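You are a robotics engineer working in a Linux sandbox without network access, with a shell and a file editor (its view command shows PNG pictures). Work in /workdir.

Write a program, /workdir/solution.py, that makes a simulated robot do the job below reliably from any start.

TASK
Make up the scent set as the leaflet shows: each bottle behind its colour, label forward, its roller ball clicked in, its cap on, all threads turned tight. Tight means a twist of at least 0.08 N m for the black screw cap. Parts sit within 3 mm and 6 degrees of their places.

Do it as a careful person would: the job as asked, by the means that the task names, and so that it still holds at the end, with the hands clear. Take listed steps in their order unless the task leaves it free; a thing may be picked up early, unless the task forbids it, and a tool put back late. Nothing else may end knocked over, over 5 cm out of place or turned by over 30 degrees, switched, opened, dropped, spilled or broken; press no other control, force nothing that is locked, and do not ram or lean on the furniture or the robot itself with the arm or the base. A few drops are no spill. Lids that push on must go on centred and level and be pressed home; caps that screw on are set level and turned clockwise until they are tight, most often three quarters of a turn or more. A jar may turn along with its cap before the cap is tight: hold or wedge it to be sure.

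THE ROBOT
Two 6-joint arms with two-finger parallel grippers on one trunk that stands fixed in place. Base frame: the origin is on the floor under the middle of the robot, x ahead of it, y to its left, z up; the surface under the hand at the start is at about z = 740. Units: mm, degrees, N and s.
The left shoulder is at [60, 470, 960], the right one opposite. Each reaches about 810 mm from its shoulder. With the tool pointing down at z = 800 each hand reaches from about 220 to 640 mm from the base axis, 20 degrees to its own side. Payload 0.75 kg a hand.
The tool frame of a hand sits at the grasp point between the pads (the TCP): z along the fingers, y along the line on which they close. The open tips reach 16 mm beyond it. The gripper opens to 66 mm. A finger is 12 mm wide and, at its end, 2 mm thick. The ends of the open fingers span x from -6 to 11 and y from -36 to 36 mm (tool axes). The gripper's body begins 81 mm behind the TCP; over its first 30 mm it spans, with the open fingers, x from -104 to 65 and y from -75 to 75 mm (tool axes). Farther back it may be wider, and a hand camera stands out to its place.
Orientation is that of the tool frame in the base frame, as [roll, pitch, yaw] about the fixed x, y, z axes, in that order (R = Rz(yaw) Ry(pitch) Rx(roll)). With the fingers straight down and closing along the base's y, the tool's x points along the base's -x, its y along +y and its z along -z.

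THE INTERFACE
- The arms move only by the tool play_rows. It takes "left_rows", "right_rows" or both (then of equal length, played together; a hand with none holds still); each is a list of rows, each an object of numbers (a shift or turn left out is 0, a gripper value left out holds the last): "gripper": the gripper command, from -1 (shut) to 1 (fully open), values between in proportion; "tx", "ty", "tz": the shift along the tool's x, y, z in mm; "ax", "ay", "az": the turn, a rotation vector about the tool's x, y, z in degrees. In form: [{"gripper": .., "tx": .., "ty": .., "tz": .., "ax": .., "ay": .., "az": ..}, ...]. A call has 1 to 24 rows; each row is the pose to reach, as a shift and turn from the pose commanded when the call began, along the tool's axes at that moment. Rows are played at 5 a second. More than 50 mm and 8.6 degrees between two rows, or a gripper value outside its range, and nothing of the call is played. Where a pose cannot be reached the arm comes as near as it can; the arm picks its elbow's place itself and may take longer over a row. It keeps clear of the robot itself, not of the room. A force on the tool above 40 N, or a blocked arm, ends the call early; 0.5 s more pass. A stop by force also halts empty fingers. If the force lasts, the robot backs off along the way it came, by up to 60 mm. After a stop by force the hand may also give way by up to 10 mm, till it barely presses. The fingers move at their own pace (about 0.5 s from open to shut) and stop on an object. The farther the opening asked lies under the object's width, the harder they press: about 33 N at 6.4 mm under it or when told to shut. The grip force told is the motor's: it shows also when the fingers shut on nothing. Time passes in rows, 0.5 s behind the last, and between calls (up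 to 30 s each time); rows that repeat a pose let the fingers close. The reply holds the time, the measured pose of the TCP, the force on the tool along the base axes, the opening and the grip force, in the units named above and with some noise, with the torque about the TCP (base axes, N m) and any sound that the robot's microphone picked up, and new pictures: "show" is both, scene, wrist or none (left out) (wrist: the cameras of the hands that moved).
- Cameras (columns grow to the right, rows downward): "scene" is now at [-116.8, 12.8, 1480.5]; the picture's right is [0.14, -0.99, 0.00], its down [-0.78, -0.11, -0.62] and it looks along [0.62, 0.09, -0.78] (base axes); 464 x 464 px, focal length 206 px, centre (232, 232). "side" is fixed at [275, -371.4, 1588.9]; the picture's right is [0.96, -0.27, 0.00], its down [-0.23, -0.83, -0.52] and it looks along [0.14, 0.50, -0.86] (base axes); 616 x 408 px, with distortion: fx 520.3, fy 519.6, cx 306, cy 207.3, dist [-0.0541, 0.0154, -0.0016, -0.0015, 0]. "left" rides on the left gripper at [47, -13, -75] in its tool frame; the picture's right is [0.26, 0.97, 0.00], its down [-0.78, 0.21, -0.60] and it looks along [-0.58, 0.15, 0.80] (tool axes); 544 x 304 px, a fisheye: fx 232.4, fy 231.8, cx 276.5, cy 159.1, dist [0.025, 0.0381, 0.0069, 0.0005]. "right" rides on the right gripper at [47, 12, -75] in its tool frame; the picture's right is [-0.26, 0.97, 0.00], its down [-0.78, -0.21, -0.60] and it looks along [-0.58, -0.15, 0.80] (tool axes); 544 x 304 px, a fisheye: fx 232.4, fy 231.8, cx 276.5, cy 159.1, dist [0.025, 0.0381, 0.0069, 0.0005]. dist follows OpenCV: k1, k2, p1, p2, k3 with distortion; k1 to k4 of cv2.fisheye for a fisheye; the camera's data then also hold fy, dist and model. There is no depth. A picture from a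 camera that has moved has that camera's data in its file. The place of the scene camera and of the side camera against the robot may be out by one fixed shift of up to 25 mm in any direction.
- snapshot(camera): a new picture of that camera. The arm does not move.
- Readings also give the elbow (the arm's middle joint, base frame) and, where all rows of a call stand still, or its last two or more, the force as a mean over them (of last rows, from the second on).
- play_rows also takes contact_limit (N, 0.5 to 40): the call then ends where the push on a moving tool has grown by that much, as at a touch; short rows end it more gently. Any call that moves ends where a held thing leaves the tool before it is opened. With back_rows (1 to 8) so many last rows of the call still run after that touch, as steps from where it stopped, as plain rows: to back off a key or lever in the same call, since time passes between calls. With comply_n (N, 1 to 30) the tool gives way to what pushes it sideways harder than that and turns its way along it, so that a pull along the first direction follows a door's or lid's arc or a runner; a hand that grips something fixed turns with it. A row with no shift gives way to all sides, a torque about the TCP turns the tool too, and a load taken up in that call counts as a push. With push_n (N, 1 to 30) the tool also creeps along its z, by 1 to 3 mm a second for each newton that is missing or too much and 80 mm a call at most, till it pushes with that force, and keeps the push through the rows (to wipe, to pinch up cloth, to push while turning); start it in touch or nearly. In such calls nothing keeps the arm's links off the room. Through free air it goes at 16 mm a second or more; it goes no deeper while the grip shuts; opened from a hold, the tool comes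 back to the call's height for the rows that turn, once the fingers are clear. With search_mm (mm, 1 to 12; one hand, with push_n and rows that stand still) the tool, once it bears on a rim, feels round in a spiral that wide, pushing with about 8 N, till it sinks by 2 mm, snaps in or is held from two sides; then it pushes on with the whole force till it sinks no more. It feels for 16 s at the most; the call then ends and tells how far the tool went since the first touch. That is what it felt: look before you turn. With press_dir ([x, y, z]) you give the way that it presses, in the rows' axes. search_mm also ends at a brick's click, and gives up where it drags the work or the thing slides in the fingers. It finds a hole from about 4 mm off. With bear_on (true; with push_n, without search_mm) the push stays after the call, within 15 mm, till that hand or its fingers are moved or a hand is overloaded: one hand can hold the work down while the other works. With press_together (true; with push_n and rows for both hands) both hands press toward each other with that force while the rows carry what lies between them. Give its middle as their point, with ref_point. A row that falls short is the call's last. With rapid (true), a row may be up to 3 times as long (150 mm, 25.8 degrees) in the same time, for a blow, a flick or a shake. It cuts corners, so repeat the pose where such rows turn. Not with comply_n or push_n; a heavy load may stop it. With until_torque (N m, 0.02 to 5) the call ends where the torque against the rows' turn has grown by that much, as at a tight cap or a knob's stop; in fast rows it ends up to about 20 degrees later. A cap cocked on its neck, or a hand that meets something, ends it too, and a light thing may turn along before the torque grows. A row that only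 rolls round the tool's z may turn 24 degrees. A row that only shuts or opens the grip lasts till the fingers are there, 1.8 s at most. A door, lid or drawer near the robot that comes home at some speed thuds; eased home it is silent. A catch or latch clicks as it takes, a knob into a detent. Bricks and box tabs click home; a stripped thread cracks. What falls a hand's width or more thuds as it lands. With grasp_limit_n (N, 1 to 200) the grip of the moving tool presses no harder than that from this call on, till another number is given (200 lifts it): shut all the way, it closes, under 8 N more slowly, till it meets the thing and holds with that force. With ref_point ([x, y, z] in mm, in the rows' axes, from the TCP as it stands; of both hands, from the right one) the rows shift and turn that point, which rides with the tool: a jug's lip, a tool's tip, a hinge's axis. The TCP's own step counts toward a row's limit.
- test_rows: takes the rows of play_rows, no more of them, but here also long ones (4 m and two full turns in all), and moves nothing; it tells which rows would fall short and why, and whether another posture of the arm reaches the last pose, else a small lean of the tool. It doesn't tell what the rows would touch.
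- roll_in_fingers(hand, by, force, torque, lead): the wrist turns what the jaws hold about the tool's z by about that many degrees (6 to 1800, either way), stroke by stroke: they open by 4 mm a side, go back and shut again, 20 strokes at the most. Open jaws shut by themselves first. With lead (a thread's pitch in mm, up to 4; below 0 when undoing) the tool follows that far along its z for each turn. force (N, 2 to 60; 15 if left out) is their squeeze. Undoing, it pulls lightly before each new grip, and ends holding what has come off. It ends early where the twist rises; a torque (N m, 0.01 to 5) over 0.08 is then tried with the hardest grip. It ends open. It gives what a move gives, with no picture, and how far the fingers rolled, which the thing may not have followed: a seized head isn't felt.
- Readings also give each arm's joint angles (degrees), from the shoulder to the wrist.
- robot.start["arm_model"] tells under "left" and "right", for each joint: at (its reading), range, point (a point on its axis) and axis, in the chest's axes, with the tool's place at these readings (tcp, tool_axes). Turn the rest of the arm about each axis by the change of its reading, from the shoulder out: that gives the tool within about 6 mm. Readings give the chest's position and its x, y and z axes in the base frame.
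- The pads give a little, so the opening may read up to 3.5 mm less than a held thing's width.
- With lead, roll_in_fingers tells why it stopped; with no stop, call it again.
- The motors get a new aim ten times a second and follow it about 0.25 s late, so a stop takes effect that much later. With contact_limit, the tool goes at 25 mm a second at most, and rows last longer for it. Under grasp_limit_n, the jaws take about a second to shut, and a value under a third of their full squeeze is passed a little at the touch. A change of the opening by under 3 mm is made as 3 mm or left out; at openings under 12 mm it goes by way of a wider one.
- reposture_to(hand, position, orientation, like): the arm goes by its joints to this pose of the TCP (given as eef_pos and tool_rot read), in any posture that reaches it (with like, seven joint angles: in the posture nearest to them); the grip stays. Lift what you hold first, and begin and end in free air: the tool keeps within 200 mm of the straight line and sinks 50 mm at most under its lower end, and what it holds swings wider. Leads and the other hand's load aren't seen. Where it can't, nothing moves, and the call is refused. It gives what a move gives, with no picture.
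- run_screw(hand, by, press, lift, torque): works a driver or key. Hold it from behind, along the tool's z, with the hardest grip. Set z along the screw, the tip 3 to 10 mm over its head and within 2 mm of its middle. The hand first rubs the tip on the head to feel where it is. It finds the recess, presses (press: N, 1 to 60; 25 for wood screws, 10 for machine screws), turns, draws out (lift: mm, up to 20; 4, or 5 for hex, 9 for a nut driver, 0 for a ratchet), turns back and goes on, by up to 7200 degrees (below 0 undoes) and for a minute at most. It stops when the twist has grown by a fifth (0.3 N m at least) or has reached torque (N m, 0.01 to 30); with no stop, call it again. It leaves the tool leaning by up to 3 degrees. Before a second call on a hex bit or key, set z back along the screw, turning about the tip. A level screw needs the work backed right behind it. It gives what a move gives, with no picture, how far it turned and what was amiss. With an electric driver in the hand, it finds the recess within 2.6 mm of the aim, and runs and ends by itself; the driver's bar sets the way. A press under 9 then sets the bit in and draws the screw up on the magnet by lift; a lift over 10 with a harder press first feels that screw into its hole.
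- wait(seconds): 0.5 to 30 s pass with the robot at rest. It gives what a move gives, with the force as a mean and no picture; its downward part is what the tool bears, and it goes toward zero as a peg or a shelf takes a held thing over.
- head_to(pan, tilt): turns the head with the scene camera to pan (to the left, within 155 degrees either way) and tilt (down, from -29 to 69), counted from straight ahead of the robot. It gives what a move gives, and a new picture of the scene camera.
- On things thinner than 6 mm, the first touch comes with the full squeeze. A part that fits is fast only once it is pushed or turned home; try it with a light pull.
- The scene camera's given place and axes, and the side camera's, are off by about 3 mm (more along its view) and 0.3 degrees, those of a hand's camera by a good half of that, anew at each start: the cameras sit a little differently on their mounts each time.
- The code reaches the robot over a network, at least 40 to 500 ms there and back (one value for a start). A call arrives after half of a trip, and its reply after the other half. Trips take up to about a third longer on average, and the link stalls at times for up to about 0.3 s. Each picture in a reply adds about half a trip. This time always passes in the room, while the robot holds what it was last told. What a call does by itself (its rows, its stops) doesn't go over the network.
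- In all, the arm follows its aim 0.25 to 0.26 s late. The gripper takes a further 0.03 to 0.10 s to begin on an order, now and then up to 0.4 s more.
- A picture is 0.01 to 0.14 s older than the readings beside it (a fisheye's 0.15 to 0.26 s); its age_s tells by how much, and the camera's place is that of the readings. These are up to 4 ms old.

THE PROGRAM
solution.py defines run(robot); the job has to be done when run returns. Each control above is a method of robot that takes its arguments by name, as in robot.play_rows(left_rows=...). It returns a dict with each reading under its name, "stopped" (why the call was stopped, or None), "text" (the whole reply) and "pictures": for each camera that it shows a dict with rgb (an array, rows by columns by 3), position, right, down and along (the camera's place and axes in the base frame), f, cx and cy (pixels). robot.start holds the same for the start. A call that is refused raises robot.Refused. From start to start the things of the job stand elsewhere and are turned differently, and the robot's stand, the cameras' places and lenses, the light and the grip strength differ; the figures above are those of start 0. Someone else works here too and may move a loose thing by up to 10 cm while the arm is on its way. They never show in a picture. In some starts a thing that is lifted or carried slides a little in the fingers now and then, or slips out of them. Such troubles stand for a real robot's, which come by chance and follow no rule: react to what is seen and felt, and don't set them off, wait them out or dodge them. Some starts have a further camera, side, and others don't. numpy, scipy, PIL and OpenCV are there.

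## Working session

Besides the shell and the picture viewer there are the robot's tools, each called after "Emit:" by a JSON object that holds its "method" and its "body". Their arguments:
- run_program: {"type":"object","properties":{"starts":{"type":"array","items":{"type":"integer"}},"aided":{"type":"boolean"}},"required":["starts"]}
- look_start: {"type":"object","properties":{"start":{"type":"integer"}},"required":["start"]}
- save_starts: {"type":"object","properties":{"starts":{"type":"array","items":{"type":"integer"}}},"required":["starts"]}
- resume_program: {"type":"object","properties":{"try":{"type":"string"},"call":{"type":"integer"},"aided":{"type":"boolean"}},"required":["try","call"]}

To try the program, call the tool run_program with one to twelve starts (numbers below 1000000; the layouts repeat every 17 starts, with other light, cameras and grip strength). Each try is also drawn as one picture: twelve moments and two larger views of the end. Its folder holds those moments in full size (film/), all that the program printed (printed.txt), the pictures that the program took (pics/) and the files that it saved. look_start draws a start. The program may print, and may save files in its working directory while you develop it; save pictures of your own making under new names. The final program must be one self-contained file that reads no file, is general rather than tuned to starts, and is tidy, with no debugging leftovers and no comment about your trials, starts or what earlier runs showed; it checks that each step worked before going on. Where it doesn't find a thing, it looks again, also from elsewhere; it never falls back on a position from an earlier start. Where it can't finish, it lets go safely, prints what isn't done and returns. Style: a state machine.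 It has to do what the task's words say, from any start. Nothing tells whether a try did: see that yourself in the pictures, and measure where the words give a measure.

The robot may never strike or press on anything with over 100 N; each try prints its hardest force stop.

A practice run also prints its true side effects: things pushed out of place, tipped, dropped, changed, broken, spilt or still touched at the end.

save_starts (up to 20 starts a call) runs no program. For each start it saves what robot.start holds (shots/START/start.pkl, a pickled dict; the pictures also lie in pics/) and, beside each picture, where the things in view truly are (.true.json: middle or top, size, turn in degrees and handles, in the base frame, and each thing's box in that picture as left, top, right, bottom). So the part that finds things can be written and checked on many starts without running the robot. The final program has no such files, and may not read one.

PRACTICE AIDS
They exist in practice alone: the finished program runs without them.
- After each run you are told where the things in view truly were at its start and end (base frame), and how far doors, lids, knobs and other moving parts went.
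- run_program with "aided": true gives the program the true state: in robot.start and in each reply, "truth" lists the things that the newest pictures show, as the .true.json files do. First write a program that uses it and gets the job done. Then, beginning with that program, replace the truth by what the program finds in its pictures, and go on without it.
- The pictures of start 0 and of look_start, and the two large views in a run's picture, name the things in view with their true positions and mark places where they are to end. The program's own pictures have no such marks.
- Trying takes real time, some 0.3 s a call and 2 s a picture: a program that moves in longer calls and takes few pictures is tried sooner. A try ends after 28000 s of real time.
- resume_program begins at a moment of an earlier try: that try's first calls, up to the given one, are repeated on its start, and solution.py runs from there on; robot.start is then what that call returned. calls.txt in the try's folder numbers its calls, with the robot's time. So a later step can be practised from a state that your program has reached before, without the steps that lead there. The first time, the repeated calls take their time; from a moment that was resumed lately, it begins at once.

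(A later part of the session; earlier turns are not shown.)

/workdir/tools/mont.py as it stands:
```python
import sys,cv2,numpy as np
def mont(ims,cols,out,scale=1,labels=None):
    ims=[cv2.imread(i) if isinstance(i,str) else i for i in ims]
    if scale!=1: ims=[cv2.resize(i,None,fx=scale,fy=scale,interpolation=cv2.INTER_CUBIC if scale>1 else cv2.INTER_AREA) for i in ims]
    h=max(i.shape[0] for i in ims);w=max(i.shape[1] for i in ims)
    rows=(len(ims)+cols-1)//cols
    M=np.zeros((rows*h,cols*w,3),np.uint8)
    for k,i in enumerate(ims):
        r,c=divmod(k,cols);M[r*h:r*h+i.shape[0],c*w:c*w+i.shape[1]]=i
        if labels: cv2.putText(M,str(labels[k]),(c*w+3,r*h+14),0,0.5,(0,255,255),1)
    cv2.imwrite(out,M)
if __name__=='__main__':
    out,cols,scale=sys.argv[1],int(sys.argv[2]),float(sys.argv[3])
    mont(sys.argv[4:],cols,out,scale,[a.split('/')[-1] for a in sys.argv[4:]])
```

```bash
cd /workdir && cat parts/30_vision.py parts/40_shapes.py
```

```text
# ---------------------------------------------------------------- pictures

HUES = {"blue": (216, 17, 0.2), "green": (145, 38, 0.2), "purple": (260, 26, 0.19),  # middle, spread, least saturation
        "pink": (336, 28, 0.15), "orange": (24, 16, 0.55), "wood": (33, 16, 0.22)}
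TINTS = {"like pink": (0.52, 0.32, 0.39), "like green": (0.2, 0.42, 0.27), "like purple": (0.3, 0.23, 0.45),
         "like orange": (0.57, 0.33, 0.14)}


def camera_pose(picture):
    axes = np.array([picture["right"], picture["down"], picture["along"]]).T
    return pose(picture["position"], Rotation.from_matrix(axes).as_matrix())


def white_balance(picture):
    """The gains that make the bright, nearly colourless things in a picture grey."""
    colour = cv2.GaussianBlur(picture["rgb"].astype(np.float32) / 255, (0, 0), 1.5)
    hue, saturation, value = cv2.split(cv2.cvtColor(colour, cv2.COLOR_RGB2HSV))
    pale = (saturation < np.where(np.abs(hue - 210) < 40, 0.15, 0.28)) & (value > 0.3) & (value < 0.97)
    if pale.sum() < 300:
        return np.ones(3, np.float32)
    grey = np.median(colour[pale & (value >= np.percentile(value[pale], 85))], axis=0)
    return grey.mean() / grey


class View:
    """A picture with its camera. Cues are maps of how much each pixel looks like something."""

    def __init__(self, picture, arm=None):
        self.rgb, self.arm = picture["rgb"], arm
        self.focal = np.array([picture["f"], picture.get("fy", picture["f"])])
        self.centre = np.array([picture["cx"], picture["cy"]]) - 0.5
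        self.fisheye = picture["dist"] if picture.get("model") == "fisheye" else None
        self.T = camera_pose(picture)
        colour = self.rgb.astype(np.float32) / 255 * (arm.balance if arm else white_balance(picture))
        self.linear = cv2.GaussianBlur(colour ** 2.2, (0, 0), 0.7)
        colour = cv2.GaussianBlur(colour, (0, 0), 0.9)
        self.hue, self.saturation, self.value = cv2.split(cv2.cvtColor(colour, cv2.COLOR_RGB2HSV))
        self.tones = np.log(colour + 0.1) * 1.5
        self._cues = {}
        self.free = np.zeros(self.value.shape, np.uint8)
        self.free[3:-3, 3:-3] = 1
        if arm:
            self.reading = arm.joints_for(self.T @ inverse(arm.mount), arm.reading)
            self.width = arm.width
            self.refresh()
            self._mask_hand()
        table = (self.cue("wood") > 0.5) & (self.value > 0.15) & (self.free > 0)
        board = (self.cue("blue") > 0.5) & (self.value > 0.15) & (self.free > 0)
        levels = np.r_[self.value[table], 1.2 * self.value[board]]
        self.exposure = float(np.median(levels)) if len(levels) > 200 else 0.5

    def refresh(self):
        """Places a hand's camera by the newest calibration."""
        self.T = self.arm.forward(self.reading + self.arm.offsets) @ self.arm.eye

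    def in_hand(self):
        """The same view in the tool's axes."""
        view = copy.copy(self)
        view.T = self.arm.eye
        return view

    @property
    def eye(self):
        return self.T[:3, 3]

    @property
    def tool(self):
        return self.T @ inverse(self.arm.eye)

    def _mask_hand(self):
        rim = np.zeros_like(self.free)
        cv2.circle(rim, tuple(int(c) for c in self.centre), int(1.16 * self.focal[0]), 1, -1)
        fingers = np.zeros_like(self.free)
        for side, piece in itertools.product((-1, 1), FINGER):
            self.paint(fingers, apply(self.tool, (piece + Y * self.width / 2) * [1, side, 1]))
        self.free &= rim & ~cv2.dilate(fingers, np.ones((7, 7), np.uint8))

    def project(self, points):
        P = (points - self.eye) @ self.T[:3, :3]
        if self.fisheye is None:
            return P[..., :2] / np.maximum(P[..., 2:], 1) * self.focal + self.centre
        off_axis = np.hypot(P[..., 0], P[..., 1]) + 1e-9
        angle = np.minimum(np.arctan2(off_axis, P[..., 2]), 1.7)
        return P[..., :2] * (self._bent(angle) / off_axis)[..., None] * self.focal + self.centre

    def _bent(self, angle):
        k, square = self.fisheye, angle * angle
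        return angle * (1 + square * (k[0] + square * (k[1] + square * (k[2] + square * k[3]))))

    def on_level(self, pixels, z):
        """Where the rays through these pixels meet the height z."""
        m = (np.asarray(pixels, float) - self.centre) / self.focal
        if self.fisheye is not None:
            radius = np.linalg.norm(m, axis=-1, keepdims=True) + 1e-9
            angles = np.linspace(0, 1.5, 300)
            m = m * np.tan(np.interp(radius, self._bent(angles), angles)) / radius
        rays = np.concatenate([m, np.ones_like(m[..., :1])], -1) @ self.T[:3, :3].T
        return self.eye + rays * (z - self.eye[2]) / np.minimum(rays[..., 2:], -1e-3)

    def cue(self, name):
        if name not in self._cues:
            if name in HUES:
                middle, spread, least = HUES[name]
                cue = ramp(np.abs(wrap(self.hue - middle)), spread + 5, spread - 5)
                cue = cue * ramp(self.saturation, least - 0.06, least + 0.06) * ramp(self.value, 0.05, 0.1)
            elif name in TINTS:
                cue = -3 * np.sqrt(3) * (self.tones - np.log(np.array(TINTS[name], np.float32) + 0.1) * 1.5).std(axis=-1)
            elif name == "white":
                cue = ramp(self.saturation, 0.27, 0.15) * ramp(self.value / self.exposure, 0.45, 0.75)
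            elif name == "plain":
                cue = -4 * self.saturation
            elif name == "black":
                chroma = self.saturation * self.value / self.exposure
                cue = ramp(self.value / self.exposure, 0.8, 0.6) * ramp(chroma, 0.17, 0.09)
            else:
                cue = -np.log(self.value + 0.03) * 1.5
            self._cues[name] = cue.astype(np.float32)
        return self._cues[name]

    def sample(self, image, points):
        """The image's values at these points in the room; 0 outside the picture."""
        pixels = self.project(points).astype(np.float32)
        blend = cv2.INTER_LINEAR if image.dtype.kind == "f" else cv2.INTER_NEAREST
        values = cv2.remap(image, pixels.reshape(-1, pixels.shape[-2], 2), None, blend)
        return values.reshape(pixels.shape[:-1] + image.shape[2:])

    def paint(self, mask, corners):
        """Marks the pixels that a convex body covers."""
        points, _ = silhouette(corners, self.eye, 6.0)
        cv2.fillPoly(mask, [np.clip(self.project(points), -2000, 2000).round().astype(np.int32)], 1)

    def free_of(self, bodies):
        """The free pixels that none of these convex bodies covers."""
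        covered = np.zeros_like(self.free)
        for corners in bodies:
            self.paint(covered, corners)
        return self.free & ~cv2.dilate(covered, np.ones((5, 5), np.uint8))

    def find_edges(self, points, normals, cue, reach, free):
        """Looks along each normal for the place where a cue ends.

        Returns how far off it lies in pixels, whether it could be seen, and whether it was found.
        """
        pixel = normals * np.linalg.norm(points - self.eye, axis=1, keepdims=True) / self.focal[0]
        steps = np.arange(-reach - 2, reach + 2.01, 0.5)
        line = points[:, None] + pixel[:, None] * steps[:, None]
        visible = self.sample(free, line) > 0
        profile = self.sample(self.tones if cue == "any" else self.cue(cue), line)
        fall = (profile[:, :-8] + profile[:, 2:-6] - profile[:, 6:-2] - profile[:, 8:]) / 2
        fall = (np.linalg.norm(fall, axis=-1) if cue == "any" else fall) * (visible[:, :-8] & visible[:, 8:])
        best = np.argmax(fall * np.exp(-0.3 * (steps[4:-4] / reach) ** 2), axis=1)
        rows = np.arange(len(points))
        offset, found = steps[4:-4][best], fall[rows, best] > 0.3
        if reach <= 3:
            offset = offset + self._sharpest(points + pixel * offset[:, None], pixel)
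        return offset, visible[:, len(steps) // 2], found

    def _sharpest(self, points, pixel):
        """How far from each point, to a fraction of a pixel, the colour changes fastest."""
        steps = np.arange(-2.5, 2.51, 0.5)
        line = points[:, None] + pixel[:, None] * steps[:, None]
        colours = self.sample(self.linear, line)
        slope = np.einsum("nsc,nc->ns", colours[:, 2:] - colours[:, :-2], colours[:, -2] - colours[:, 1])
        peak, rows = np.argmax(slope[:, 1:-1], axis=1) + 1, np.arange(len(points))
        a, b, c = slope[rows, peak - 1], slope[rows, peak], slope[rows, peak + 1]
        return steps[1:-1][peak] + 0.5 * np.clip(0.5 * (a - c) / np.minimum(a - 2 * b + c, -1e-12), -1, 1)


def hull_edges(corners, eye):
    """The edges that outline a convex body as seen from the eye, with the outward normals of their sight planes."""
    rays = unit(corners - eye)
    axis = max((-Z, unit(rays.mean(0))), key=lambda a: (rays @ a).min())
    side = unit(np.cross(axis, X if abs(axis[0]) < 0.9 else Y))
    flat = np.c_[rays @ side, rays @ np.cross(axis, side)] / np.maximum(rays @ axis, 1e-3)[:, None]
    order = cv2.convexHull((flat * 1000).astype(np.float32), returnPoints=False).ravel()
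    a, b = corners[order], corners[np.roll(order, -1)]
    normals = unit(np.cross(a - eye, b - eye))
    return a, b, -normals * np.sign(normals @ (corners.mean(0) - eye))[:, None]


def silhouette(corners, eye, spacing):
    """Evenly spaced points on a convex body's outline, with their outward normals."""
    a, b, normals = hull_edges(corners, eye)
    lengths = np.linalg.norm(np.cross(b - a, unit((a + b) / 2 - eye)), axis=1) + 1e-9
    ends = np.cumsum(lengths)
    count = max(12, int(ends[-1] / spacing))
    along = (np.arange(count) + 0.5) * ends[-1] / count
    i = np.searchsorted(ends, along)
    return b[i] + (a - b)[i] * ((ends[i] - along) / lengths[i])[:, None], normals[i]


def covered_by(corners, eye, points, margin):
    """Which points lie, as seen from the eye, within a convex body's outline grown by the margin."""
    return ((points - eye) @ hull_edges(corners, eye)[2].T).max(axis=-1) < margin


def robust_step(rows, offsets, scale, covariance, moved):
    """One step of a fit with a Gaussian prior, from which the fit has moved already. Outliers are given no weight."""
    step = np.zeros(len(covariance))
    prior = np.linalg.inv(covariance)
    for width in (4, 2, 1, 1):
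        weights = 1 / (1 + ((offsets - rows @ step) / (scale * width)) ** 2) ** 2 / max(scale, 0.8) ** 2
        information = prior + rows.T @ (rows * weights[:, None])
        step = np.linalg.solve(information, rows.T @ (weights * offsets) - prior @ moved)
    return step, np.linalg.inv(information)


def twist_rows(view, points, normals, origin):
    """How many pixels each edge point moves along its normal for a twist about the origin."""
    pixels = view.focal[0] / np.linalg.norm(points - view.eye, axis=1, keepdims=True)
    return np.c_[normals, np.cross(points - origin, normals) * RAD] * pixels


# ---------------------------------------------------------------- the shapes of things

def box(length, width, bottom, top):
    return np.array([[x * length / 2, y * width / 2, z] for x in (-1, 1) for y in (-1, 1) for z in (bottom, top)])


def rounded_box(width, height, radius):
    ways = unit([way for way in itertools.product((0, 1, 2), repeat=3) if max(way) == 2])
    core = box(width - 2 * radius, width - 2 * radius, radius, height - radius)
    return np.vstack([corner + radius * ways * np.sign(corner - core.mean(0)) for corner in core])


def taper(*sections):
    return np.array([[x, y, z] for z, xs, ys in sections for x in xs for y in ys], float)


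def ring(radius, z, count=24):
    angles = np.arange(count) * 2 * np.pi / count
    return np.c_[radius * np.cos(angles), radius * np.sin(angles), np.full(count, z)]


def turned(*profile):
    """The corners of a round body, from (radius, height) pairs."""
    return np.vstack([ring(radius, z) for radius, z in profile])


def rectangle(centre, a, b, spacing=3.0, corner=2.0):
    """Points along a rectangle with the half sides a and b, short of its corners, with tangents and outward ways."""
    points, tangents, outward = [], [], []
    for along, across in ((a, b), (a, -b), (b, a), (b, -a)):
        half = norm(along) - corner
        for t in np.linspace(-half, half, max(2, round(2 * half / spacing) + 1)):
            points.append(centre + across + unit(along) * t)
            tangents.append(unit(along))
            outward.append(unit(across))
    return np.array(points), np.array(tangents), np.array(outward)


def circle(radius, z, count=24):
    outward = ring(1, 0, count)
    return ring(radius, z, count), np.cross(Z, outward), outward


class Shape:
    """Convex bodies and flat markings, each with the cue that ends at its outline."""

    def __init__(self, bodies, markings=()):
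        self.bodies = bodies  # (corners, cue)
        self.markings = markings  # (points, tangents, outward ways, cue, the normal of their face)

    def corners(self, T):
        return [apply(T, corners) for corners, _ in self.bodies]

    def outlined_by(self, cue):
        return Shape([(corners, old and cue) for corners, old in self.bodies], self.markings)

    def edges(self, T, eye, spacing):
        """The visible edges as (points, normals, cue)."""
        bodies, edges = self.corners(T), []
        for corners, (_, cue) in zip(bodies, self.bodies):
            if cue:
                points, normals = silhouette(corners, eye, spacing)
                keep = np.ones(len(points), bool)
                for other in bodies:
                    if other is not corners:
                        keep &= ~covered_by(other, eye, points, 0.3)
                edges.append((points[keep], normals[keep], cue))
        for points, tangents, outward, cue, face in self.markings:
            points = apply(T, points)
            keep = unit(eye - points) @ (T[:3, :3] @ face) > 0.25
            normals = unit(np.cross(points - eye, tangents @ T[:3, :3].T))
            normals *= np.sign(np.sum(normals * (outward @ T[:3, :3].T), axis=1, keepdims=True))
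            edges.append((points[keep], normals[keep], cue))
        return [edge for edge in edges if len(edge[0])]

    def measure(self, view, T, reach, free, spacing=None, sunk=0.0):
        """The edge points that were found, their normals and offsets, and how many were in sight.

        sunk is how much of the shape's foot is hidden in a hole.
        """
        spacing = spacing or 2.5 * norm(T[:3, 3] - view.eye) / view.focal[0]
        points, normals, offsets, in_sight = [np.empty((0, 3))], [np.empty((0, 3))], [np.empty(0)], 0
        for P, N, cue in self.edges(T, view.eye, spacing):
            offset, visible, found = view.find_edges(P, N, cue, reach, free)
            shown = (P - T[:3, 3]) @ T[:3, 2] > (sunk - 0.3 if sunk else -np.inf)
            found &= shown
            points.append(P[found])
            normals.append(N[found])
            offsets.append(offset[found])
            in_sight += int(np.sum(visible & shown | found))
        return np.vstack(points), np.vstack(normals), np.concatenate(offsets), in_sight

    def fit(self, T, sights, spread, reaches=(8, 4, 2, 2), about=None, sunk=0.0):
        """Fits the pose to the sights, each a view and its free pixels; spread is how far off T may be.

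        Returns the pose and the share of the edges in sight that agree with it.
        """
        pivot = pose(T[:3, 3] if about is None else about)
        prior, change, now = np.diag(np.square(np.maximum(spread, 0.01))), np.zeros(6), T
        for reach in reaches:
            rows, offsets, in_sight = [], [], 0
            for view, free in sights:
                points, normals, offset, count = self.measure(view, now, reach, free, sunk=sunk)
                rows.append(twist_rows(view, points, normals, pivot[:3, 3] + change[:3]))
                offsets.append(offset)
                in_sight += count
            rows, offsets = np.vstack(rows), np.concatenate(offsets)
            step, _ = robust_step(rows, offsets, reach / 4, prior, change)
            change += step
            now = nudged(pivot, change) @ inverse(pivot) @ T
        return now, np.sum(np.abs(offsets - rows @ step) < 1.2) / max(in_sight, 16)


class Solid:
    """A box with rounded upright edges, as a thing to keep clear of. Its origin lies on its z axis."""

    def __init__(self, T, length, width, bottom, top, corner=0.0):
        self.back, self.corner = inverse(T @ pose(Z * (bottom + top) / 2)), corner
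        self.half = np.array([length / 2 - corner, width / 2 - corner, (top - bottom) / 2])
        self.centre, self.radius = inverse(self.back)[:3, 3], norm([length, width, top - bottom]) / 2

    def distance(self, points):
        d = np.abs(apply(self.back, points)) - self.half
        side = np.linalg.norm(np.maximum(d[..., :2], 0), axis=-1) + np.minimum(d[..., :2].max(-1), 0) - self.corner
        return np.hypot(np.maximum(side, 0), np.maximum(d[..., 2], 0)) + np.minimum(np.maximum(side, d[..., 2]), 0)


FINGER = [taper((16, (-1.5, 8.5), (0, 2)), (-35, (-19.4, 18.9), (4.8, 23.6))),  # tool axes; y from the tip's inner face
          taper((-35, (-19.4, 18.9), (4.8, 23.6)), (-43, (-23, 25), (5.5, 27)), (-66, (-31, 29), (7, 28)))]

COLOURS = ("pink", "green", "purple", "orange")  # along the block, as the leaflet shows
TABLE_Z = 740.0

BOARD_DEPTH, BOARD_LENGTH, BOARD_HEIGHT = 190.0, 600.0, 13.0
BOARD = Shape([(box(BOARD_DEPTH, BOARD_LENGTH, -BOARD_HEIGHT, 0), "blue")])  # origin on its top; x away from the robot
RACK_ON_BOARD, RACK_LENGTH, RACK_WIDTH, RACK_HEIGHT = pose([0, -180, 0]), 174.0, 30.0, 11.0

BLOCK_LENGTH, BLOCK_WIDTH, BLOCK_HEIGHT, POCKET_DEPTH = 232.0, 72.0, 34.0, 20.0
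POCKETS = {colour: np.array([(i - 1.5) * 55, 9, 0]) for i, colour in enumerate(COLOURS)}
PATCHES = {colour: np.array([(i - 1.5) * 55, -22.2, 0]) for i, colour in enumerate(COLOURS)}
BLOCK = Shape([(box(BLOCK_LENGTH, BLOCK_WIDTH, -BLOCK_HEIGHT, 0), None)],  # origin on its top; its front is -y
              [(*rectangle(POCKETS[c], X * 15.05, Y * 15.05), "shade", Z) for c in COLOURS]
              + [(*rectangle(PATCHES[c], X * 15.4, Y * 7.05, corner=4), c, Z) for c in COLOURS]
              + [(*rectangle(np.zeros(3), X * BLOCK_LENGTH / 2, Y * BLOCK_WIDTH / 2, 8), "white", Z)])


class Kind:
    """One kind of part. Its origin is the middle of its foot and its z points up its axis."""

    def __init__(self, name, shape, cue, height, radius, corner, pinch, count):
        self.name, self.shape, self.cue, self.count = name, shape, cue, count
        self.height, self.radius, self.corner = height, radius, corner
        self.pinch = pinch  # the height at which the fingers take it
        self.round = corner == radius


NECK_TOP, SHOULDER, PLUG = 75.0, 62.0, 8.0
BOTTLES = {c: Kind(f"{c} bottle", Shape([(rounded_box(28, SHOULDER, 3), "like " + c),  # its label is on the -y face
                                         (turned((8.5, SHOULDER), (8.5, 74.5), (8, NECK_TOP)), "like " + c)],
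                                        [(*circle(5.9, NECK_TOP), "shade", Z)]),
                   c, NECK_TOP, 14.0, 3.0, 44.0, 1) for c in COLOURS}
ROLLER = Kind("roller ball", Shape([(turned((4.6, 0), (5.55, 1), (5.55, PLUG)), "plain"),
                                    (turned((8, PLUG), (8, 17.6), (5, 21)), "plain"),
                                    (turned((4.6, 21), (3.5, 22.6), (2, 23.6), (0.1, 24)), None)]),
              "white", 24.0, 8.0, 8.0, 13.5, 4)
CAP = Kind("cap", Shape([(turned((12.9, 0), (12.9, 31.8), (11.7, 33)), "black")]), "black", 33.0, 12.7, 12.7, 17.0, 4)
```

```bash
cd /workdir && cat parts/50_survey.py parts/55_parts.py
```

```text
# ---------------------------------------------------------------- calibration and the large things

class Survey:
    """A Kalman filter over both arms' joint offsets and camera mounts, the board's pose and the block's pose."""

    SLOTS = {"left": 0, "right": 12, "board": 24, "block": 30}
    JITTER = np.array([0.3, 0.3, 0.3, 0.15, 0.15, 0.1])  # what the arm model leaves unexplained in one picture

    def __init__(self, arms):
        self.arms = arms
        arm = np.array([1.2, 0.6, 0.8, 3, 2, 2.5, 1.7, 1.7, 2.5, 0.2, 0.2, 0.2])
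        self.covariance = np.diag(np.r_[arm, arm, np.ones(12)] ** 2)
        self.poses = {}

    def place(self, name, T, spread):
        """Starts afresh with the pose of the board or the block."""
        span = slice(self.SLOTS[name], self.SLOTS[name] + 6)
        self.covariance[span], self.covariance[:, span] = 0, 0
        self.covariance[span, span] = np.diag(np.square(spread))
        self.poses[name] = T

    def doubt(self, name, spread):
        """Allows for the board or the block having moved by about so much."""
        span = slice(self.SLOTS[name], self.SLOTS[name] + 6)
        self.covariance[span, span] += np.diag(np.square(spread))

    def _rows(self, view, name, T, points, normals):
        arm, first = view.arm, self.SLOTS[view.arm.side]
        rows = np.zeros((len(points), 42))
        about_eye = twist_rows(view, points, normals, view.eye)
        tool = view.tool[:3, :3]
        rows[:, first:first + 6] = -about_eye @ arm.jacobian(view.reading + arm.offsets, view.eye)
        rows[:, first + 6:first + 12] = -about_eye @ block_diag(tool, tool)
        rows[:, self.SLOTS[name]:self.SLOTS[name] + 6] = twist_rows(view, points, normals, T[:3, 3])
        rows[:, 36:] = -twist_rows(view, points, normals, view.tool[:3, 3])
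        return rows

    def _state(self, view, change):
        """The camera's pose and the things' poses after a change of the state."""
        arm, first = view.arm, self.SLOTS[view.arm.side]
        offsets, eye = arm.offsets + change[first:first + 6], nudged(arm.eye, change[first + 6:first + 12])
        camera = nudged(arm.forward(view.reading + offsets), change[36:]) @ eye
        return camera, {name: nudged(T, change[self.SLOTS[name]:][:6]) for name, T in self.poses.items()}

    def update(self, view, name, hiding=(), seen_at=None):
        """Fits a hand camera's view of the board or the block, and takes it in if it agrees. Tells whether it did.

        seen_at is where the thing roughly appears, if that is far from where it is believed to be.
        """
        shape, weight, enough = {"board": (BOARD, 0.5, 0.45), "block": (BLOCK, 1.0, 0.68)}[name]
        prior, change = block_diag(self.covariance, np.diag(self.JITTER ** 2)), np.zeros(42)
        view.refresh()
        free, T = view.free_of(hiding), self.poses[name]
        points, normals = map(np.vstack, list(zip(*shape.edges(T, view.eye, 8.0)))[:2])
        rows = self._rows(view, name, T, points, normals)
        doubt = np.sqrt(np.sum(rows @ prior * rows, axis=1).max())
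        if seen_at is not None:
            shift = np.sum((apply(seen_at @ inverse(T), points) - points) * twist_rows(view, points, normals, X)[:, :3], axis=1)
            change, doubt = robust_step(rows, shift, 10.0, prior, change)[0], 4.0
        for reach in [reach for reach in (28, 14, 7) if reach < 5 * doubt] + [4, 2, 2]:
            view.T, poses = self._state(view, change)
            points, normals, offsets, in_sight = shape.measure(view, poses[name], reach, free, 8.0)
            rows = self._rows(view, name, poses[name], points, normals)
            step, posterior = robust_step(rows * weight, offsets * weight, reach / 4, prior, change)
            change += step
        if np.sum(np.abs(offsets) < 1.2) < enough * max(in_sight, 40):
            view.refresh()
            return False
        self._accept(view, change, posterior)
        return True

    def see_fingers(self, view):
        """Learns how the camera sits on its mount from where it sees the empty fingers."""
        arm, first = view.arm, self.SLOTS[view.arm.side] + 6
        prior, change = block_diag(self.covariance, np.diag(self.JITTER ** 2)), np.zeros(42)
        for reach in (10, 6, 3, 2):
            view.T = nudged(arm.eye, change[first:first + 6])
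            outlines = [silhouette((FINGER[0] + Y * view.width / 2) * [1, side, 1], view.eye, 3.0) for side in (-1, 1)]
            points, normals = map(np.vstack, zip(*outlines))
            offsets, _, found = view.find_edges(points, normals, "black", reach, np.ones_like(view.free))
            found &= points[:, 2] > -28
            rows = np.zeros((found.sum(), 42))
            rows[:, first:first + 6] = -twist_rows(view, points[found], normals[found], view.eye)
            step, posterior = robust_step(rows * 0.3, offsets[found] * 0.3, reach / 10, prior, change)
            change += step
        self._accept(view, change, posterior)

    def _accept(self, view, change, posterior):
        view.T, self.poses = self._state(view, change)
        self.covariance = posterior[:36, :36]
        for arm in self.arms:
            first = self.SLOTS[arm.side]
            arm.offsets, arm.eye = arm.offsets + change[first:first + 6], nudged(arm.eye, change[first + 6:first + 12])


def best_match(view, layers, z, around, radius, yaws, cell, free=None):
    """Searches a level for a flat pattern.

    layers: (cue, [(x, y, length, width, weight)]), later rectangles drawn over earlier ones.
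    Returns the best pose and its score, which is 1 for a perfect match that is all in sight.
    """
    size = max(np.hypot(abs(x) + length / 2, abs(y) + width / 2) for _, parts in layers for x, y, length, width, _ in parts)
    half, wide = int(size / cell) + 1, int((size + radius) / cell) + 1
    gx, gy = np.meshgrid(*[np.arange(-wide, wide + 1) * cell] * 2)
    grid = np.stack([around[0] + gx, around[1] + gy, np.full(gx.shape, z)], -1)
    seen = view.sample(view.free if free is None else free, grid)
    maps = [((2 * view.sample(view.cue(cue), grid) - 1) * seen).astype(np.float32) for cue, _ in layers]
    px, py = np.meshgrid(*[np.arange(-half, half + 1) * cell] * 2)
    best, best_score = None, -np.inf
    for yaw in yaws:
        c, s, _ = direction(yaw)
        u, v = c * px + s * py, c * py - s * px
        score, total = 0, 0
        for image, (_, parts) in zip(maps, layers):
            pattern = np.zeros(px.shape, np.float32)
            for x, y, length, width, weight in parts:
                pattern[(np.abs(u - x) <= length / 2) & (np.abs(v - y) <= width / 2)] = weight
            score = score + cv2.matchTemplate(image, pattern, cv2.TM_CCORR)
            total += np.abs(pattern).sum()
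        _, top, _, (i, j) = cv2.minMaxLoc(score / total)
        if top > best_score:
            best, best_score = upright(grid[j + half, i + half], yaw), top
    return best, best_score


BOARD_PATTERN = [("blue", [(0, 0, 250, 660, -1), (0, 0, 190, 600, 1)])]
BLOCK_PATTERN = [("white", [(0, 0, BLOCK_LENGTH + 30, BLOCK_WIDTH + 30, -0.5), (0, 0, BLOCK_LENGTH, BLOCK_WIDTH, 1)]
                  + [(*POCKETS[c][:2], 30, 30, -1) for c in COLOURS] + [(*PATCHES[c][:2], 30, 14, -1) for c in COLOURS])]
BLOCK_PATTERN += [(c, [(*PATCHES[c][:2], 28, 12, 3)]) for c in COLOURS]


# ---------------------------------------------------------------- the small parts

class Part:
    """A bottle, roller ball or cap whose pose is known."""

    def __init__(self, kind, T):
        self.kind, self.T = kind, T
        self.votes = np.zeros(4)  # a bottle: for the label on each face, from -y onwards; a cap: for its foot, its top being open

    @property
    def middle(self):
        return apply(self.T, Z * self.kind.height / 2)

    @property
    def tilt(self):
        return angle_between(self.T[:3, 2], Z)

    @property
    def corners(self):
        return self.kind.shape.corners(self.T)

    def solids(self):
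        kind = self.kind
        if kind is ROLLER:
            return [Solid(self.T, 16, 16, PLUG, 23, 8), Solid(self.T, 11, 11, 0, PLUG, 5.5)]
        if kind is CAP:
            return [Solid(self.T, 26, 26, 0, kind.height, 13)]
        return [Solid(self.T, 28, 28, 0, SHOULDER, 3), Solid(self.T, 17, 17, SHOULDER, NECK_TOP, 8.5)]


class Bench:
    """What is known of everything on the table."""

    def __init__(self, survey):
        self.survey, self.loose = survey, []
        self.stacks = {colour: [] for colour in COLOURS}  # the parts that are in place, from the bottle upwards

    @property
    def board(self):
        return self.survey.poses["board"]

    @property
    def block(self):
        return self.survey.poses["block"]

    @property
    def parts(self):
        return self.loose + [part for stack in self.stacks.values() for part in stack]

    def ground(self, points):
        """The height of the surface under these points, and whether that is the rack."""
        def over(T, length, width):
            return np.all(np.abs(apply(inverse(T), points)[..., :2]) < [length / 2, width / 2], axis=-1)
        rack = over(self.board @ RACK_ON_BOARD, RACK_LENGTH, RACK_WIDTH)
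        z = np.where(over(self.board, BOARD_DEPTH + 4, BOARD_LENGTH + 4), self.board[2, 3], TABLE_Z) + rack * RACK_HEIGHT
        return np.where(over(self.block, BLOCK_LENGTH, BLOCK_WIDTH), self.block[2, 3], z), rack

    def rest_pose(self, kind, middle, heading=None):
        """The pose of a part that stands with its middle over this point, or lies there with its top to the heading."""
        z, in_rack = self.ground(np.asarray(middle, float))
        if heading is None:
            return upright([middle[0], middle[1], z - PLUG * (in_rack and kind is ROLLER)])
        return pose([middle[0], middle[1], z + kind.radius], rot(Z * heading) @ rot(Y * 90)) @ pose(-Z * kind.height / 2)

    def sights(self, part, views, others=None):
        """The views that are near enough to the part, each with the pixels where nothing known stands before it."""
        sights = []
        for view in views:
            distance = norm(part.middle - view.eye)
            if distance < 360 and view.sample(view.free, np.vstack(part.corners)).any():
                bodies = [corners for other in (self.parts if others is None else others) if other is not part
                          and norm(other.middle - part.middle) > 14 and norm(other.middle - view.eye) < distance + 5
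                          for corners in other.corners]
                if part.middle[2] < self.block[2, 3] - 5 and self._behind_block(view.eye, part.middle):
                    bodies += BLOCK.corners(self.block)
                sights.append((view, view.free_of(bodies)))
        return sights

    def _behind_block(self, eye, point):
        ray = np.linspace(point, eye, 60)
        solid = Solid(self.block, BLOCK_LENGTH, BLOCK_WIDTH, -BLOCK_HEIGHT, 0)
        return solid.distance(ray).min() < solid.distance(point) - 1

    def fit_resting(self, part, sights, doubt, reaches=(8, 4, 2, 2)):
        """Fits a part that stands or lies. Returns its pose and how well it agrees with the pictures."""
        lying = part.tilt > 45
        spread = [doubt, doubt, 1.0, 1.0 * lying, 1.0 * lying, 15 * (lying or not part.kind.round)]
        in_rack = part.kind is ROLLER and not lying and self.ground(part.middle)[1]
        return part.kind.shape.fit(part.T, sights, spread, reaches, part.middle, PLUG * in_rack)

    def search(self, kind, views):
        """The loose parts of a kind that these views show and that are not known yet, the surest first."""
        found = []
        for seed in self._seeds(kind, views):
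            if any(norm((part.middle - seed)[:2]) < part.kind.radius + 3 for part in self.parts + [f[1] for f in found]):
                continue
            score, part = self._explain(kind, seed, views)
            if score > 0.55:
                found.append((score, part))
        fresh = []
        for _, part in sorted(found, key=lambda item: -item[0]):
            if all(min(s.distance(part.middle) for s in other.solids()) > 0.6 * kind.radius for other in self.parts + fresh):
                fresh.append(part)
        return fresh

    def _seeds(self, kind, views, cell=3.0):
        """The places where the kind's cue gathers, in all views at once."""
        x, y = np.meshgrid(np.arange(-360, BOARD_DEPTH / 2 + 25, cell), np.arange(-450, 420, cell))
        grid = apply(self.board, np.stack([x, y, 0 * x], -1))
        ground, in_rack = self.ground(grid)
        known = [corners for part in self.parts for corners in part.corners]
        frees = [view.free_of(known + (BLOCK.corners(self.block) if kind is ROLLER else [])) for view in views]
        seeds = []
        for height in {kind.radius, 0.5 * kind.height if kind.round else 50.0}:
            grid[..., 2] = ground + height - PLUG / 2 * in_rack * (kind is ROLLER)
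            votes, seen = 0.0, 0.3
            for view, free in zip(views, frees):
                weight = view.sample(free, grid) * (np.linalg.norm(grid - view.eye, axis=-1) < 360)
                votes, seen = votes + view.sample(view.cue(kind.cue), grid) * weight, seen + weight
            votes = (votes / seen * (grid[..., 0] > 170)).astype(np.float32)
            votes = cv2.GaussianBlur(votes, (0, 0), 0.5 * kind.radius / cell) - cv2.GaussianBlur(votes, (0, 0), 2 * kind.radius / cell)
            peaks = (votes > 0.12) & (votes == cv2.dilate(votes, np.ones((5, 5), np.uint8)))
            seeds += zip(votes[peaks], grid[peaks])
        return [seed for _, seed in sorted(seeds, key=lambda item: -item[0])[:8 + 4 * kind.count]]

    def _explain(self, kind, seed, views):
        """The standing or lying part near a seed that fits the views best, with its score."""
        sights = self.sights(Part(kind, self.rest_pose(kind, seed)), views)
        standing = [self.rest_pose(kind, seed) @ pose(R=rot(Z * yaw)) for yaw in ([0] if kind.round else [0, 30, 60])]
        lying = [self.rest_pose(kind, seed, heading) for heading in range(0, 180 if kind is CAP else 360, 30)]
        best = (0.0, None)
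        for guesses in (standing, lying) if sights else ():
            rough = [self.fit_resting(Part(kind, T), sights, 8, (10, 5)) for T in guesses]
            for T, _ in sorted(rough, key=lambda item: -item[1])[:3]:
                T, score = self.fit_resting(Part(kind, T), sights, 4, (4, 2, 2))
                best = max(best, (score * (self._filled(Part(kind, T), sights) > 0.45), Part(kind, T)), key=lambda item: item[0])
            if best[0] > 0.8:
                break
        return best

    @staticmethod
    def _filled(part, sights):
        """How much of the part's inside shows its cue."""
        kind = part.kind
        heights = (10, 16) if kind is ROLLER else np.linspace(0.15, 0.8, 4) * kind.height
        points = apply(part.T, np.vstack([ring(0.75 * kind.radius, z, 8) for z in heights]))
        seen = [view.sample(view.cue(kind.cue), points)[view.sample(free, points) > 0] for view, free in sights]
        return float(np.concatenate(seen).mean()) if sum(map(len, seen)) else 0.0
```

```bash
cd /workdir && cat tools/build.sh tools/devhead.py tools/lib.py tools/showlog.py exp/common.py; ls exp tools runs
```

```text
#!/bin/bash
# build.sh [extra files]: development build
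cd /workdir; cat parts/*.py "$@" tools/devhead.py > solution.py; python3 -m py_compile solution.py && wc -l solution.py


# ================================================================ development harness
import pickle, time, traceback
np.set_printoptions(precision=2, suppress=True, linewidth=200)
OUT = open("out.txt", "w")
LOG = []
def say(*a):
    print(f"[{len(LOG)}]", *a, file=OUT, flush=True)
class Recorder:
    def __init__(self, robot):
        self._robot, self.start, self.Refused = robot, robot.start, robot.Refused
    def __getattr__(self, name):
        def call(**kw):
            try:
                d = getattr(self._robot, name)(**kw)
            except self.Refused as e:
                LOG.append((name, kw, {"refused": str(e)})); say("REFUSED", name, e); raise
            LOG.append((name, kw, d))
            if d.get("stopped"): say("STOPPED", name, d["stopped"])
            return d
        return call
_run = run
def run(robot):
    try:
        _run(Recorder(robot))
    except Exception:
        traceback.print_exc(file=OUT); traceback.print_exc()
    finally:
        OUT.flush()
        pickle.dump((robot.start, LOG), open("log.pkl", "wb"))
import pickle,sys,time,types,glob,json,os
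sys.path.insert(0,'/workdir/tools')
from mont import mont
for _f in sorted(glob.glob('/workdir/parts/*.py')):
    exec(compile(open(_f).read(),_f,'exec'))
np.set_printoptions(precision=2,suppress=True,linewidth=170)
def fake(n): return types.SimpleNamespace(start=pickle.load(open(f'/workdir/shots/{n}/start.pkl','rb')))
def truth(n):
    out=[]
    for f in sorted(glob.glob(f'/workdir/shots/{n}/pics/*.true.json')):
        for t in json.load(open(f))['things']:
            if not any(o['name']==t['name'] and o['centre']==t['centre'] for o in out): out.append(t)
    return out
def canvas(view,s=2,gain=None):
    im=view.rgb[...,::-1].astype(np.float32)
    im=np.clip(im*(gain or min(2.5,0.6/view.exposure)),0,255).astype(np.uint8)
    return cv2.resize(im,None,fx=s,fy=s,interpolation=cv2.INTER_CUBIC)
def dots(im,view,P,col=(0,0,255),s=2,r=0):
    for p in (view.project(np.asarray(P,float))+0.5)*s-0.5:
        x,y=int(round(p[0])),int(round(p[1]))
        if 0<=x<im.shape[1] and 0<=y<im.shape[0]:
            if r: cv2.circle(im,(x,y),r,col,-1)
            else: im[y,x]=col
def draw(im,view,shape,T,col=(0,0,255),s=2,sp=1.0,r=0):
    for P,N,c in shape.edges(T,view.eye,sp): dots(im,view,P,col,s,r)
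def kept(run):
    out=[]
    for k in pickle.load(open(glob.glob(f'/workdir/runs/{run}*/keep.pkl')[0],'rb')):
        v=View(k['picture']);v.T=k['T'];v.tag=k['tag'];v.toolT=k['tool'];v.width=k['width'];v.truth=k['truth'];out.append(v)
    return out
def crop(im,view,P,half,s):
    c=((view.project(np.array(P,float))+.5)*s).astype(int)
    im=cv2.copyMakeBorder(im,600,600,600,600,0);return im[c[1]+600-half:c[1]+600+half,c[0]+600-half:c[0]+600+half].copy()
def replay(n,run='010'):
    """views of a survey run, with the run's final calibration"""
    d=glob.glob(f'/workdir/runs/{run}_start{n}')[0]
    st,log=pickle.load(open(d+'/log.pkl','rb'));P,cal=pickle.load(open(d+'/survey.pkl','rb'))
    r=types.SimpleNamespace(start=st);arms={s:Arm(r,s) for s in('left','right')}
    for a,(o,e) in zip(arms.values(),cal): a.offsets,a.eye=o,e
    V=[];tr=list(st['truth'])
    for k,kw,d in log:
        if 'time' in d:
            for a in arms.values(): a.read(d)
        if k=='snapshot':
            c=kw['camera'];V.append(View(d['pictures'][c],arms.get(c)))
            for t in d['truth']:
                if 'centre' in t and not any(o['name']==t['name'] and norm(np.array(o['centre'])-t['centre'])<5 for o in tr): tr.append(t)
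    g=(P['block'][:3,3]-[t for t in tr if 'marble' in t['name']][0]['centre'])*[1,1,0]
    for t in tr: t['p']=np.array(t['centre'])+g
    return r,arms,P,V,tr
def showfit(shape,T,view,free,s=4,half=140,floor=-1e9):
    im=canvas(view,s);im[cv2.resize(free,None,fx=s,fy=s,interpolation=0)==0]//=2
    for P,N,c in shape.edges(T,view.eye,2.5*norm(T[:3,3]-view.eye)/view.focal[0]):
        off,vis,f=view.find_edges(P,N,c,2,free);ok=f&(abs(off)<1)&(P[:,2]>floor)
        for m,col in((ok,(0,255,0)),(f&~ok,(0,255,255)),(vis&~f,(0,0,255))):
            if m.any(): dots(im,view,P[m],col,s,1)
    return crop(im,view,np.vstack(shape.corners(T)).mean(0)[None][0],half,s)
exec(open('/workdir/tools/lib.py').read())
# showlog run cols scale idx...
st,log=pickle.load(open(glob.glob(f'/workdir/runs/{sys.argv[1]}*/log.pkl')[0],'rb'))
ims=[];lab=[]
for i in map(int,sys.argv[4:]):
    while not log[i-1][2].get('pictures'): i+=1
    for k,p in log[i-1][2]['pictures'].items():
        ims.append(np.clip((p['rgb'][...,::-1]/255.)**0.75*270,0,255).astype(np.uint8));lab.append(f'{i} {k}')
mont(ims,int(sys.argv[2]),'/workdir/v/a.png',float(sys.argv[3]),lab)
KEEP = []
def look(robot, arm, tag=None):
    d = robot.snapshot(camera=arm.side)
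    v = View(d["pictures"][arm.side], arm)
    v.truth = d.get("truth")
    if tag: KEEP.append(dict(tag=tag, picture=d["pictures"][arm.side], T=v.T.copy(), tool=v.tool, width=arm.width, truth=d.get("truth"), side=arm.side)); pickle.dump(KEEP, open("keep.pkl", "wb"))
    return v

def facing(arm, point, offset, heading, lean=0.0):
    out = unit((point - arm.shoulder) * [1, 1, 0])
    for extra in list(range(0, 46, 3)) + list(range(-3, -46, -3)):
        R = rot(np.cross(out, Z) * extra) @ tool_down(point, heading, lean)[:3, :3]
        T = pose(point - R @ offset, R)
        if arm.solve(T) is not None: return T

def azimuth(arm, p): return heading_of(p - arm.shoulder)

def calibrate(robot):
    L, R = Arm(robot, "left"), Arm(robot, "right")
    S = Survey([L, R])
    for a in (L, R): S.see_fingers(View(robot.start["pictures"][a.side], a)); say(twist_between(a.mount, a.eye))
    v = View(robot.start["pictures"]["scene"])
    B, sc = best_match(v, BOARD_PATTERN, 753, (480, 70), 200, np.arange(-30, 31, 2), 6)
    K, s2 = best_match(v, BLOCK_PATTERN, 787, (430, 70), 230, np.arange(0, 360, 5), 4)
    S.place("board", B, [15, 15, .3, .1, .1, 2]); S.place("block", K, [15, 15, 2, 3, 3, 4])
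    R.swing(tool_down([330, -330, 1000], 0))
    for a in (L, R):
        for i, (h, d, lean) in enumerate([(0, 160, 0), (-70, 110, 0), (70, 100, 0), (0, 110, 30)]):
            p = S.poses["block"][:3, 3]
            goal = facing(a, p, np.array([-20, 0, d]), azimuth(a, p) + h, lean)
            a.swing(goal)
            ag = S.update(look(robot, a), ["block", "board"], reaches=(24, 12, 6, 3, 2, 2) if i < 2 else (8, 4, 2, 2))
            say(ag, a.offsets, S.poses["block"][:3, 3])
        a.swing(tool_down([330, 330 * a.sign, 1000], 0))
    return L, R, S

def things(d, name): return [t for t in d["truth"] if name in t["name"]]
exp:
base.py
common.py
e1.py
e2.py
e3.py
e4.py
e5.py
e6.py

runs:
002_start7
003_start0
004_start5
004_start9
005_start5
006_start5
007_start5
008_start14
009_start14
010_start10
010_start13
010_start14
010_start15
010_start16
010_start4
010_start6
010_start7
010_start8
010_start9

tools:
blk0.py
build.sh
cal1.py
cal2.py
cal3.py
cal4.py
cal5.py
carve.py
carve2.py
col.py
devhead.py
dimfit.py
fingfit.py
kin.py
lib.py
mont.py
showlog.py
t_find.py
t_ik.py
t_mask.py
t_survey.py
top.py
vis0.py
```

```bash
cd /workdir && cat exp/e6.py; cat tools/t_find.py; ls shots; ls start0/pics; cat start0/pics/000_scene.true.json 2>/dev/null | head -c 3000
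```

```text
def run(robot):
    L, R = Arm(robot, "left"), Arm(robot, "right")
    S = Survey([L, R])
    for a in (L, R): S.see_fingers(View(robot.start["pictures"][a.side], a))
    for a in (L, R): a.swing(tool_down([330, 440 * a.sign, 990], 0))
    v = View(robot.snapshot(camera="scene")["pictures"]["scene"])
    B, sc = best_match(v, BOARD_PATTERN, 753, (480, 70), 200, np.arange(-30, 31, 2), 6)
    K, s2 = best_match(v, BLOCK_PATTERN, 787, (430, 70), 230, np.arange(0, 360, 5), 4)
    say(sc, s2)
    S.place("board", B, [15, 15, .3, .1, .1, 2]); S.place("block", K, [15, 15, 2, 3, 3, 4])
    for a in (L, R):
        for i, (h, d) in enumerate([(0, 150), (70 * a.sign, 100), (-70 * a.sign, 100)]):
            p = S.poses["block"][:3, 3]
            a.swing(facing(a, p, np.array([-10, 0, d]), azimuth(a, p) + h, 0))
            ag = S.update(look(robot, a, "block"), ["block", "board"], reaches=(24, 12, 6, 3, 2, 2) if i < 2 else (8, 4, 2, 2))
            say(ag, a.offsets, S.poses["block"][:3, 3])
        for h in (-80 * a.sign, 0, 80 * a.sign):
            p = apply(S.poses["board"], [0, 220 * a.sign, 15 + 10 * a.sign])
            a.swing(facing(a, p, np.array([-15, 0, 150]), h, 15))
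            ag = S.update(look(robot, a, "area"), ["board"], hiding=BLOCK.corners(S.poses["block"]), reaches=(8, 4, 2, 2))
            say(ag, a.offsets)
        if a is R:
            gauge = (S.poses["block"][:3, 3] - things(robot.start, "marble")[0]["centre"]) * [1, 1, 0]
            for t in [t for t in KEEP[-1]["truth"] + KEEP[-2]["truth"] if "cap" in t["name"] and t["tilt"] > 45][:1]:
                for h in (t["yaw"] + 90, t["yaw"] - 90):
                    T = facing(a, np.array(t["centre"]) + gauge, np.array([-30, 0, 62]), h, 10)
                    if T is not None: a.swing(T); look(robot, a, "lying")
        a.swing(tool_down([330, 440 * a.sign, 990], 0))
    pickle.dump((S.poses, [(a.offsets, a.eye) for a in (L, R)]), open("survey.pkl", "wb"))
exec(open('/workdir/tools/lib.py').read())
for n in map(int,sys.argv[1:]):
    r,arms,P,V,tr=replay(n);S=Survey(list(arms.values()));S.poses=P;B=Bench(S);t0=time.time()
    _e=B._explain;scores={}
    def ex(k,s,v):
        o=_e(k,s,v);scores[id(o[1])]=o[0];allsc.append((round(o[0],2),o[1]));return o
    B._explain=ex;txt=[]
    for kind in list(BOTTLES.values())+[CAP,ROLLER]:
        allsc=[];vs=V[4:7] if not kind.round else V[10:13]
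        F=B.search(kind,vs);B.loose+=F[:kind.count];want=[t for t in tr if kind.name.split()[0] in t['name'] ]
        s=kind.name[:3]+('' if len(F)==kind.count else ' COUNT %d'%len(F))
        for p in F:
            t=min(want,key=lambda t:norm(t['p']-p.middle));e=norm(t['p']-p.middle)
            s+=' %.2f'%scores[id(p)]+('' if e<3 and abs(t['tilt']-p.tilt)<8 else '(e%.0f tilt%.0f/%d)'%(e,p.tilt,t['tilt']))+('L%.0f'%wrap(heading_of(p.T[:3,2])-t['yaw']-90) if p.tilt>45 else '')
        false=[sc for sc,p in allsc if p is not None and min(norm(t['p']-p.middle) for t in want)>6]
        txt.append(s+' f%.2f'%max(false+[0]))
    print(n,' | '.join(txt),'%.1fs'%(time.time()-t0))
0
1
10
11
12
13
14
15
16
2
3
4
5
6
7
8
9
000_left.json
000_left.png
000_right.json
000_right.png
000_scene.json
000_scene.png
000_side.json
000_side.png
```

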